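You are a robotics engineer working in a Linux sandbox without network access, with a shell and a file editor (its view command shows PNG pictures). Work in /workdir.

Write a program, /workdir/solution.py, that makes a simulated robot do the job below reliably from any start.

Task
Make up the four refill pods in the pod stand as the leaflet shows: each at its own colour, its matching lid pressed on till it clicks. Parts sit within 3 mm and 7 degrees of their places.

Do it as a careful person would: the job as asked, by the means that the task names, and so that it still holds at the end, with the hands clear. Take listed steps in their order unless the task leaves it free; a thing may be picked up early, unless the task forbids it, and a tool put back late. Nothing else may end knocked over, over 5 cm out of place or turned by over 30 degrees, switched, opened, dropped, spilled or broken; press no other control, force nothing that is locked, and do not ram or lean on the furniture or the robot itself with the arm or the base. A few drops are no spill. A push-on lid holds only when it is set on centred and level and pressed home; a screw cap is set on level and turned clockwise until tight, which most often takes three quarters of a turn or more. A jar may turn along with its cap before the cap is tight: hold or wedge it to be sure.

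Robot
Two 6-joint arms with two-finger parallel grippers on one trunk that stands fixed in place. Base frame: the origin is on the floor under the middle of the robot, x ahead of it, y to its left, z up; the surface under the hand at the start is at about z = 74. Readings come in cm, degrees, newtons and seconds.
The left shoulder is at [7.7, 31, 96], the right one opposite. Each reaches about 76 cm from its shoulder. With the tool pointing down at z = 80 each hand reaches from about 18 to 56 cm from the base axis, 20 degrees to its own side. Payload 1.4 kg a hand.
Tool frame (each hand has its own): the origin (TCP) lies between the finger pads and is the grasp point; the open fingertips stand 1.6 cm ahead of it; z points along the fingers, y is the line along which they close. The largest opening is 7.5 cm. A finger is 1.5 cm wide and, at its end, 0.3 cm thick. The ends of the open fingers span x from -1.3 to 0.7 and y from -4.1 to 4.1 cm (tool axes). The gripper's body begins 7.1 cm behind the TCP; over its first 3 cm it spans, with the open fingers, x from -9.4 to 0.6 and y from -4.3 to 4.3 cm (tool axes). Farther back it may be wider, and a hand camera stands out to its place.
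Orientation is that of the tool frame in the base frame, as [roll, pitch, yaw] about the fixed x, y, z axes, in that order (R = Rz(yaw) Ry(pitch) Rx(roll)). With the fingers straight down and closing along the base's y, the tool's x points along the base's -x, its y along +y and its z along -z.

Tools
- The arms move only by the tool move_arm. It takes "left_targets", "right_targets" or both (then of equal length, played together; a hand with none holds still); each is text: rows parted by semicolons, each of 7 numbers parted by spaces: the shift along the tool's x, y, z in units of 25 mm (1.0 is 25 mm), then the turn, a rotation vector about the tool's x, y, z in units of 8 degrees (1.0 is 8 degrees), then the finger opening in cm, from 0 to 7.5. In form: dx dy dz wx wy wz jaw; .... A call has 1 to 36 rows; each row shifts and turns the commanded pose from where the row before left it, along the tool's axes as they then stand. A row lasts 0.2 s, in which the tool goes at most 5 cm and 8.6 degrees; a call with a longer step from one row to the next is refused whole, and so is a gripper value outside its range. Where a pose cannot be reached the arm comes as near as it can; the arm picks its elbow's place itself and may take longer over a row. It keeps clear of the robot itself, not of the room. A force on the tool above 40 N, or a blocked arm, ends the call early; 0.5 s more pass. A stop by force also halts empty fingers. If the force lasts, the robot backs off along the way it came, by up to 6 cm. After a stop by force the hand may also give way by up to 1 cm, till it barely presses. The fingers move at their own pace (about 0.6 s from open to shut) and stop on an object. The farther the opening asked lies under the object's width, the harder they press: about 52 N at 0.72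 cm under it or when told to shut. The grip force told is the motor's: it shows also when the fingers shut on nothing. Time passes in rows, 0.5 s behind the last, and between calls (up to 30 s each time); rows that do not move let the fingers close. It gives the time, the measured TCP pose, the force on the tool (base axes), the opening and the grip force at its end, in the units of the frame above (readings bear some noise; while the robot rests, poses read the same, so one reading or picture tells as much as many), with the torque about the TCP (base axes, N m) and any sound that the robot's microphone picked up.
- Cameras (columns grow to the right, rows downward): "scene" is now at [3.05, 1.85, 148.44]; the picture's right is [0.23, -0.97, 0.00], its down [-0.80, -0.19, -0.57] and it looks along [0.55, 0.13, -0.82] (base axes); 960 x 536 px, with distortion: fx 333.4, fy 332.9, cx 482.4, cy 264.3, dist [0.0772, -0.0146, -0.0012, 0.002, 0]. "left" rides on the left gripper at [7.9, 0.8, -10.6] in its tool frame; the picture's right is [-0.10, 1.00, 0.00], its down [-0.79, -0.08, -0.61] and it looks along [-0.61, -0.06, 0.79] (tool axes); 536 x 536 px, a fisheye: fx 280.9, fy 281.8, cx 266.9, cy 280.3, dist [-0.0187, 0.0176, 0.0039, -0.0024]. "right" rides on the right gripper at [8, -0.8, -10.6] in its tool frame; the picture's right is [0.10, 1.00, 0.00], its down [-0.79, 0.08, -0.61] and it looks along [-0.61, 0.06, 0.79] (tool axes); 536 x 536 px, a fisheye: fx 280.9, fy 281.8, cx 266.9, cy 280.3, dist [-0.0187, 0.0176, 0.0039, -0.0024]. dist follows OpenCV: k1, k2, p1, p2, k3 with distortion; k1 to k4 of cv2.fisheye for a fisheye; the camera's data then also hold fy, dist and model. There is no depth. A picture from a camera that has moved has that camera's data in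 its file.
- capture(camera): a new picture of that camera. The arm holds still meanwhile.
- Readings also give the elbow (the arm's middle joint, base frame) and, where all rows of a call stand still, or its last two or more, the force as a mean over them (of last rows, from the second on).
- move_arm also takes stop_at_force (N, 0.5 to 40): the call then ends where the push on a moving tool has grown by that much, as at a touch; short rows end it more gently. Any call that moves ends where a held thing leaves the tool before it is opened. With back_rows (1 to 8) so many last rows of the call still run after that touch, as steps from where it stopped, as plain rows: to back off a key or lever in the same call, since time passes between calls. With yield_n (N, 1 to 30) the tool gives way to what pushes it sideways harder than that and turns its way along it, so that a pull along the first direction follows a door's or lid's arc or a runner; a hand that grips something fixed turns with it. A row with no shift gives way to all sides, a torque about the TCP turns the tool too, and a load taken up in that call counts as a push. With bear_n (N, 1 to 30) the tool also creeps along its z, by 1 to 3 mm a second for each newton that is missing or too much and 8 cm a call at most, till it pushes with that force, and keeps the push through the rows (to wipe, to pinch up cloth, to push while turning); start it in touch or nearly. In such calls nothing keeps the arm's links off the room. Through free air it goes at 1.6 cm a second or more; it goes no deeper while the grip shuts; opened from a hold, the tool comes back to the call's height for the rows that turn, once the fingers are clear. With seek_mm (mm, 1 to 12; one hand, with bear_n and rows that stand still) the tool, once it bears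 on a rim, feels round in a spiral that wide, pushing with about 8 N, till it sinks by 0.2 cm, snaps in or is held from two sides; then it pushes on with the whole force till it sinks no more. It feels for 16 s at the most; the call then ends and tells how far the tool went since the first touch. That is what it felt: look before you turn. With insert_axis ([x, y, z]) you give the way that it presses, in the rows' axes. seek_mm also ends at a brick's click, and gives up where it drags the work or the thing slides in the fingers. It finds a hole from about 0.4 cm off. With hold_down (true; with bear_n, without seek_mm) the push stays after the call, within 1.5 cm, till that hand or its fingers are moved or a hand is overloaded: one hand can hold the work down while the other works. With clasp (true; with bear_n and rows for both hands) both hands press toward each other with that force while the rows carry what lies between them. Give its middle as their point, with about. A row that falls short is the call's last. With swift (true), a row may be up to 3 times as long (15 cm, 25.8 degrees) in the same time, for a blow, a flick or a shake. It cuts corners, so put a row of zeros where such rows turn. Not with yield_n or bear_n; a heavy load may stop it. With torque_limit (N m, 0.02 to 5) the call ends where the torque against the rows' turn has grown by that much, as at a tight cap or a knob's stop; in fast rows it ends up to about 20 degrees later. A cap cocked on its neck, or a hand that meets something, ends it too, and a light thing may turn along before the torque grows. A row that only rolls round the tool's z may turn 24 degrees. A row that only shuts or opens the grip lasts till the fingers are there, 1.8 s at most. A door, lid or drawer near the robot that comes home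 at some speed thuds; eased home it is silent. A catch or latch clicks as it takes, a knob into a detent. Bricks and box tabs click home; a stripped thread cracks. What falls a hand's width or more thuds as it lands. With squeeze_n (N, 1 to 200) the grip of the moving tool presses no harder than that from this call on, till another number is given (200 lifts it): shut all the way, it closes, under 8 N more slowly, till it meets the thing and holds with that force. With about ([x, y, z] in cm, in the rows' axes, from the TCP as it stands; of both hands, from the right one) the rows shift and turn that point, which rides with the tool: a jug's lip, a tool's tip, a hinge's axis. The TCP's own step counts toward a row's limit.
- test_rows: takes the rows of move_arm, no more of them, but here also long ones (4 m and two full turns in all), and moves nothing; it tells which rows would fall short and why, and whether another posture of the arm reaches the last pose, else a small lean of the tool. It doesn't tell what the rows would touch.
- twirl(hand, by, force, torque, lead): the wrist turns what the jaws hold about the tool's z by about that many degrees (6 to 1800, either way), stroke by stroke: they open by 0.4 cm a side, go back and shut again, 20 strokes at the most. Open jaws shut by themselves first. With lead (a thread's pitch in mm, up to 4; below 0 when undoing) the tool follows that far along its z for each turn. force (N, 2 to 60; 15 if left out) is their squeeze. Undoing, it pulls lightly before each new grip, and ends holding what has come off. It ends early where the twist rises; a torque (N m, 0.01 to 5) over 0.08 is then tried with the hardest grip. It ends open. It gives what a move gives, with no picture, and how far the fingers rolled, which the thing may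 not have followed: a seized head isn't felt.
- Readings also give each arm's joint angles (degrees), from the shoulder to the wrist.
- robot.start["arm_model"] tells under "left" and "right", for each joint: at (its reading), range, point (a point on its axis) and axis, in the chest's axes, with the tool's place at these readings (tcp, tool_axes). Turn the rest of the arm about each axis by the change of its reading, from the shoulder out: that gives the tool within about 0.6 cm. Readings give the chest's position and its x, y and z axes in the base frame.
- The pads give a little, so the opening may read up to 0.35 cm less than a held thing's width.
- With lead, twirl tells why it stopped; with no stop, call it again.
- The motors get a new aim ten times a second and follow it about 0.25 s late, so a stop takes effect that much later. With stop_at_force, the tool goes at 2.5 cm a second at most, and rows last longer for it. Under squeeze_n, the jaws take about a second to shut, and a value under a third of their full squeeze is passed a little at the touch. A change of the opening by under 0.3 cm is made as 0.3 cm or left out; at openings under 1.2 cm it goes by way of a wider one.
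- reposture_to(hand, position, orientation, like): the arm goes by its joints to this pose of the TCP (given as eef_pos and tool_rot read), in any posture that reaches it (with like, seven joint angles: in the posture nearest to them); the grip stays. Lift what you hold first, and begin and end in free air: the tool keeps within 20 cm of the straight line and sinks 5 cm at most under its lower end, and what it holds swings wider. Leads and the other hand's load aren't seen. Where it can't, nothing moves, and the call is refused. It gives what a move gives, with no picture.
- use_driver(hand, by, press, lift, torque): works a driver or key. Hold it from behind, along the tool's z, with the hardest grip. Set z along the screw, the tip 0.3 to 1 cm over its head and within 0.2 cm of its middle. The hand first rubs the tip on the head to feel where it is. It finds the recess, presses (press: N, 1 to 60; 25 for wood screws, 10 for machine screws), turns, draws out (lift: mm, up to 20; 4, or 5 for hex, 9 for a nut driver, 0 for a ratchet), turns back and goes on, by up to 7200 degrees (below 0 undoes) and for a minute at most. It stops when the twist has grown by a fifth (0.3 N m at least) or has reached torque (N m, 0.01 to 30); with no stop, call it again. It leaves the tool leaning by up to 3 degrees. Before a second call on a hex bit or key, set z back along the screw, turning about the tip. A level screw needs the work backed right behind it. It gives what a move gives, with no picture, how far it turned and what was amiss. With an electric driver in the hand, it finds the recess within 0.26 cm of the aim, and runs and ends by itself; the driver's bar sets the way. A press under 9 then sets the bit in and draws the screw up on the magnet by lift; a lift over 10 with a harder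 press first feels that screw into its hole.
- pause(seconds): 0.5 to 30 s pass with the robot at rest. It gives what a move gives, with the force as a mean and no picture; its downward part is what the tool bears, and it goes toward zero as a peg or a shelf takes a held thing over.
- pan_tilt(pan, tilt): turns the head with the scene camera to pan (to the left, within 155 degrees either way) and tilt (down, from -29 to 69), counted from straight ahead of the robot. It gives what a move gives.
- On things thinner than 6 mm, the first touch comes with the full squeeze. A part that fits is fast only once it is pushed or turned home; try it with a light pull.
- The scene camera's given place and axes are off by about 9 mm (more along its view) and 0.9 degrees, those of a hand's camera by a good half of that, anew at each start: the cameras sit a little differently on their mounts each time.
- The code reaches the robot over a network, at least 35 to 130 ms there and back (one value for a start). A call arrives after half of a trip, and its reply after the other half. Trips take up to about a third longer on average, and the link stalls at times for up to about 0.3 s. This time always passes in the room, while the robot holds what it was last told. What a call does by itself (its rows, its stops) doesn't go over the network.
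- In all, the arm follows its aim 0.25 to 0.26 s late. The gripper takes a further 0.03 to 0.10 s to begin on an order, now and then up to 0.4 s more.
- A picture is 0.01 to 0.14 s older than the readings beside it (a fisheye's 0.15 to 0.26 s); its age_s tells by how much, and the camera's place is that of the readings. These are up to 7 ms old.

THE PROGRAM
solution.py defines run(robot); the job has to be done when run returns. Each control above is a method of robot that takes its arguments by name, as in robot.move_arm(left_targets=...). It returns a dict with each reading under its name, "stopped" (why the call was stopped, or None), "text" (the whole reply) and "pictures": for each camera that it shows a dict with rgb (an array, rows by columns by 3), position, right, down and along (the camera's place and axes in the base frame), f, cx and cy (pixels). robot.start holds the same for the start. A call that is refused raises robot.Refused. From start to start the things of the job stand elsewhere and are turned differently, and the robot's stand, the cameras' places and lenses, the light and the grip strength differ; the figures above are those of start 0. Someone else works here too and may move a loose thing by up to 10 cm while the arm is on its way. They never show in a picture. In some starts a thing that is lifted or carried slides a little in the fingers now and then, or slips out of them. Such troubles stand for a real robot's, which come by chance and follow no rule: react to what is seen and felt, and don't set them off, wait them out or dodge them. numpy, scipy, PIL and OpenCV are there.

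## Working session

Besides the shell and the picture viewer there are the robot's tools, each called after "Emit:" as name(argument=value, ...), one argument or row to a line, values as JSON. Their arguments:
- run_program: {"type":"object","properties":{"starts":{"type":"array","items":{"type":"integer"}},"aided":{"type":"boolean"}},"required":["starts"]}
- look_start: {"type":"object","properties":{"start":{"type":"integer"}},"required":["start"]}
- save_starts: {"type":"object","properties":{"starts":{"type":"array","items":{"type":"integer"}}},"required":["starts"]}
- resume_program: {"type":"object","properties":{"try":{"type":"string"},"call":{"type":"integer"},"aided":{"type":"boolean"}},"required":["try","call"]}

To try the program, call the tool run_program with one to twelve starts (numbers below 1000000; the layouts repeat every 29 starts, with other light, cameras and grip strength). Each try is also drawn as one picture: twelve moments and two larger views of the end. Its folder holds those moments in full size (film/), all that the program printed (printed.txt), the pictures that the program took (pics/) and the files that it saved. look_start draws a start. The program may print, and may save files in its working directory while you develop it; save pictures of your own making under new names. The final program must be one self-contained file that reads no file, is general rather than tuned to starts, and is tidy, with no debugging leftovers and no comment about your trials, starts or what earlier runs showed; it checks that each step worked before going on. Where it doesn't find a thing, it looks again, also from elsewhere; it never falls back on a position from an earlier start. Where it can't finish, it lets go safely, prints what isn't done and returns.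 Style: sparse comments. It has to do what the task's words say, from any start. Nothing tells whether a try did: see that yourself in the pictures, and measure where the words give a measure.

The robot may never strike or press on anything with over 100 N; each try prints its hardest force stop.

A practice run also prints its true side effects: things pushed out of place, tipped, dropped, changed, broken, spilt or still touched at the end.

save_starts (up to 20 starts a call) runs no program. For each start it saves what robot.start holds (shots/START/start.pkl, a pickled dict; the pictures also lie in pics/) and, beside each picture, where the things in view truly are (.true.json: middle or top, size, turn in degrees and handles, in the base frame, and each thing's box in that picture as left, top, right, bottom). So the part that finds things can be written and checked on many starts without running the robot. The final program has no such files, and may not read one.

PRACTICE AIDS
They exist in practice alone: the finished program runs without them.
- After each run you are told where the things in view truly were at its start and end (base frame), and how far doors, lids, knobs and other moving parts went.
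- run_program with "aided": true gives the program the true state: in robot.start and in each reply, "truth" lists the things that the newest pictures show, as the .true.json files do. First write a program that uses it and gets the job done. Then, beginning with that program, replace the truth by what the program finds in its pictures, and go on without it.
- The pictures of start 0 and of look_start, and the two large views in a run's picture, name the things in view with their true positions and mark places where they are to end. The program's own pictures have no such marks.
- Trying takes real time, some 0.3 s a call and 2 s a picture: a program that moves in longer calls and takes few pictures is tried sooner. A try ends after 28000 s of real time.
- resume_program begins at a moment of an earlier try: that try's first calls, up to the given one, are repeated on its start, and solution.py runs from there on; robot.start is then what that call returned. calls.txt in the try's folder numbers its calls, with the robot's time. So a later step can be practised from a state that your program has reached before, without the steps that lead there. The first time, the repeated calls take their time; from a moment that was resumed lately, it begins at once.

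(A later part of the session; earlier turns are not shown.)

View /workdir/tmp/a.png

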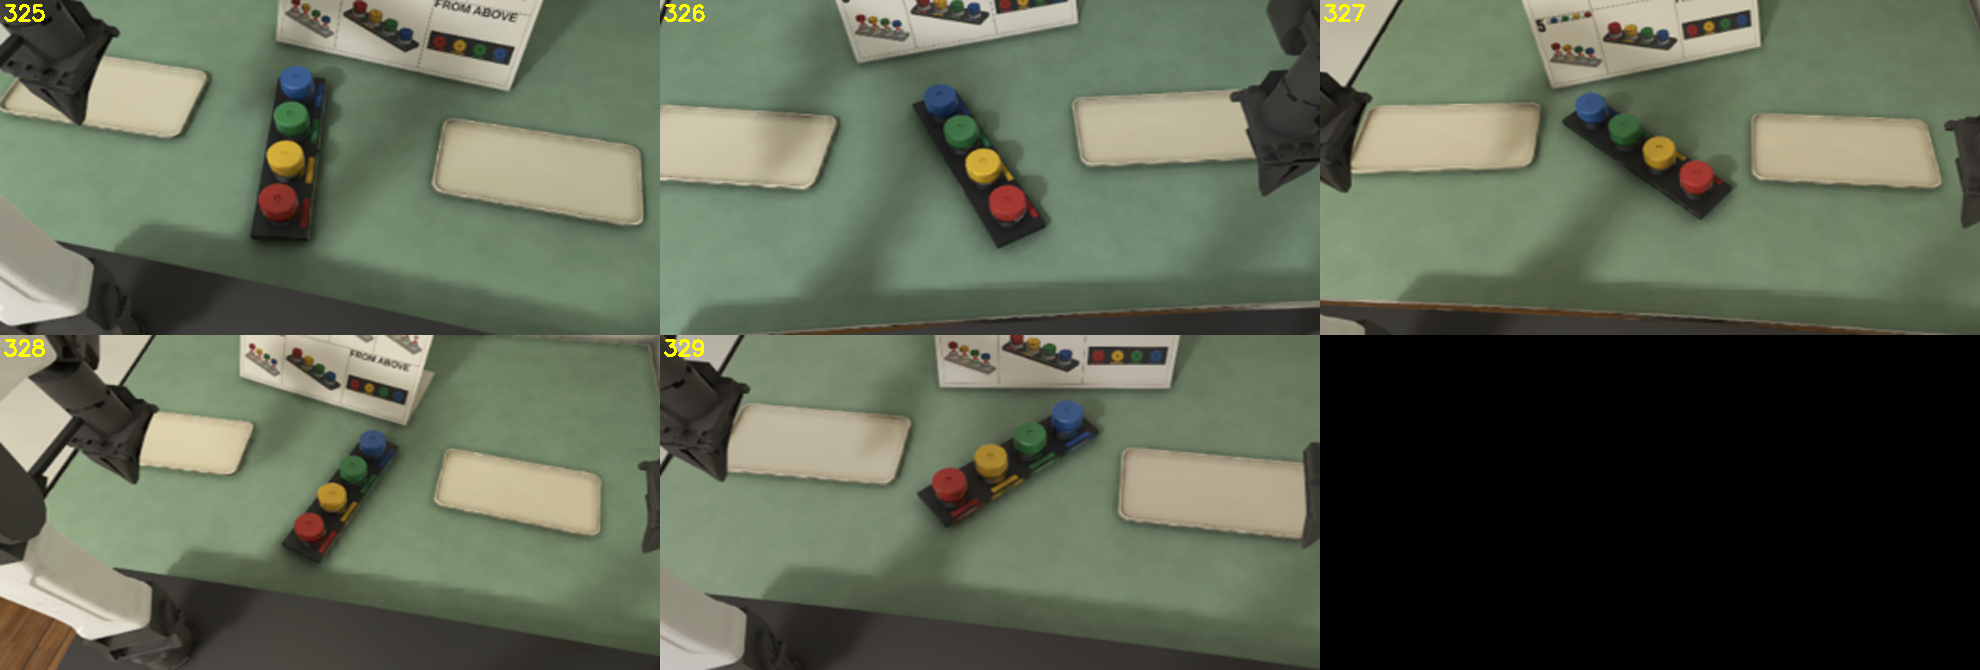

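View /workdir/runs/033_start326/film.png

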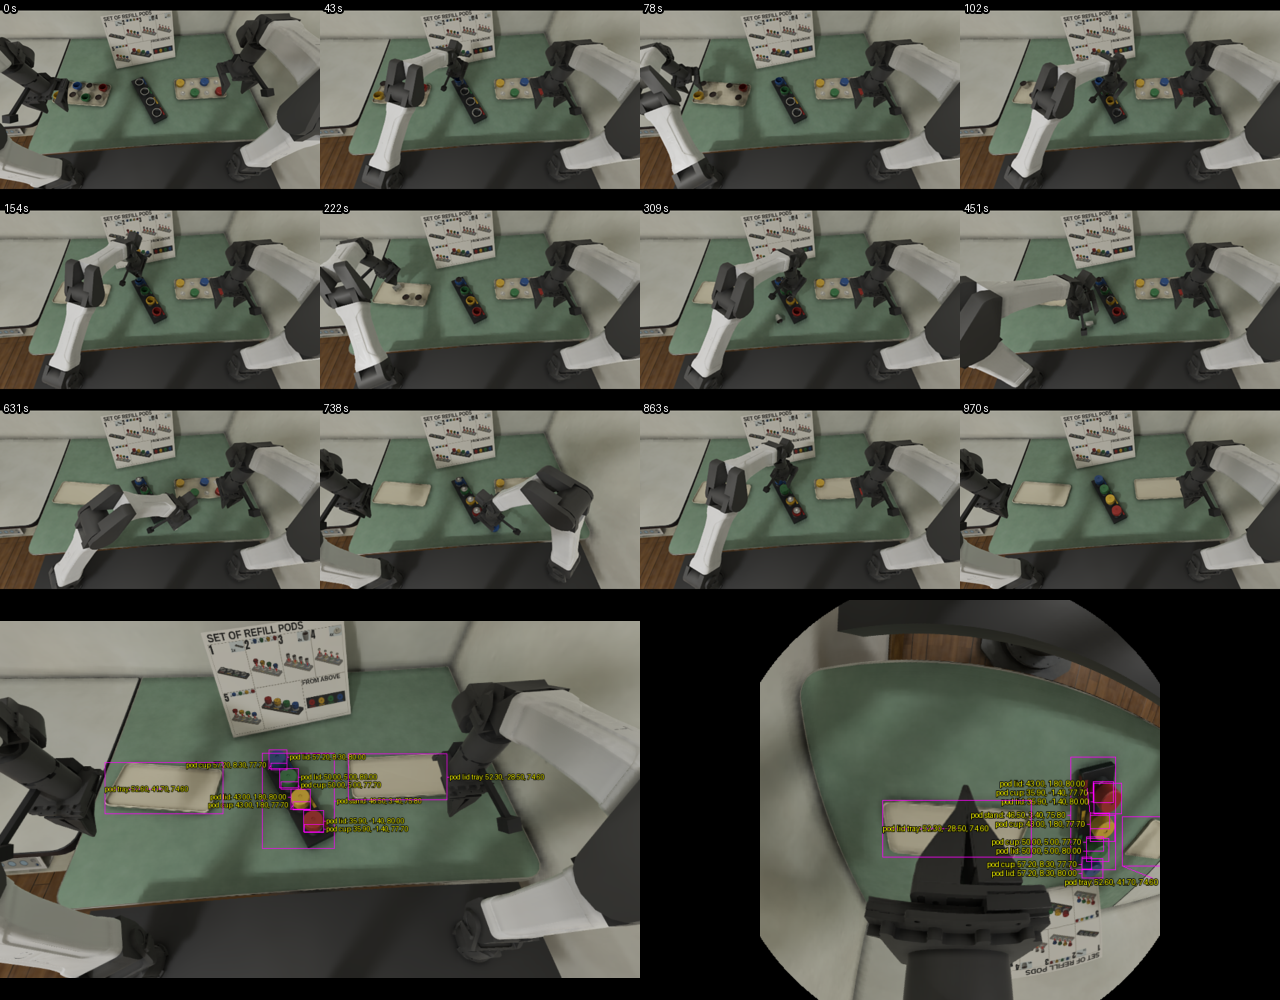

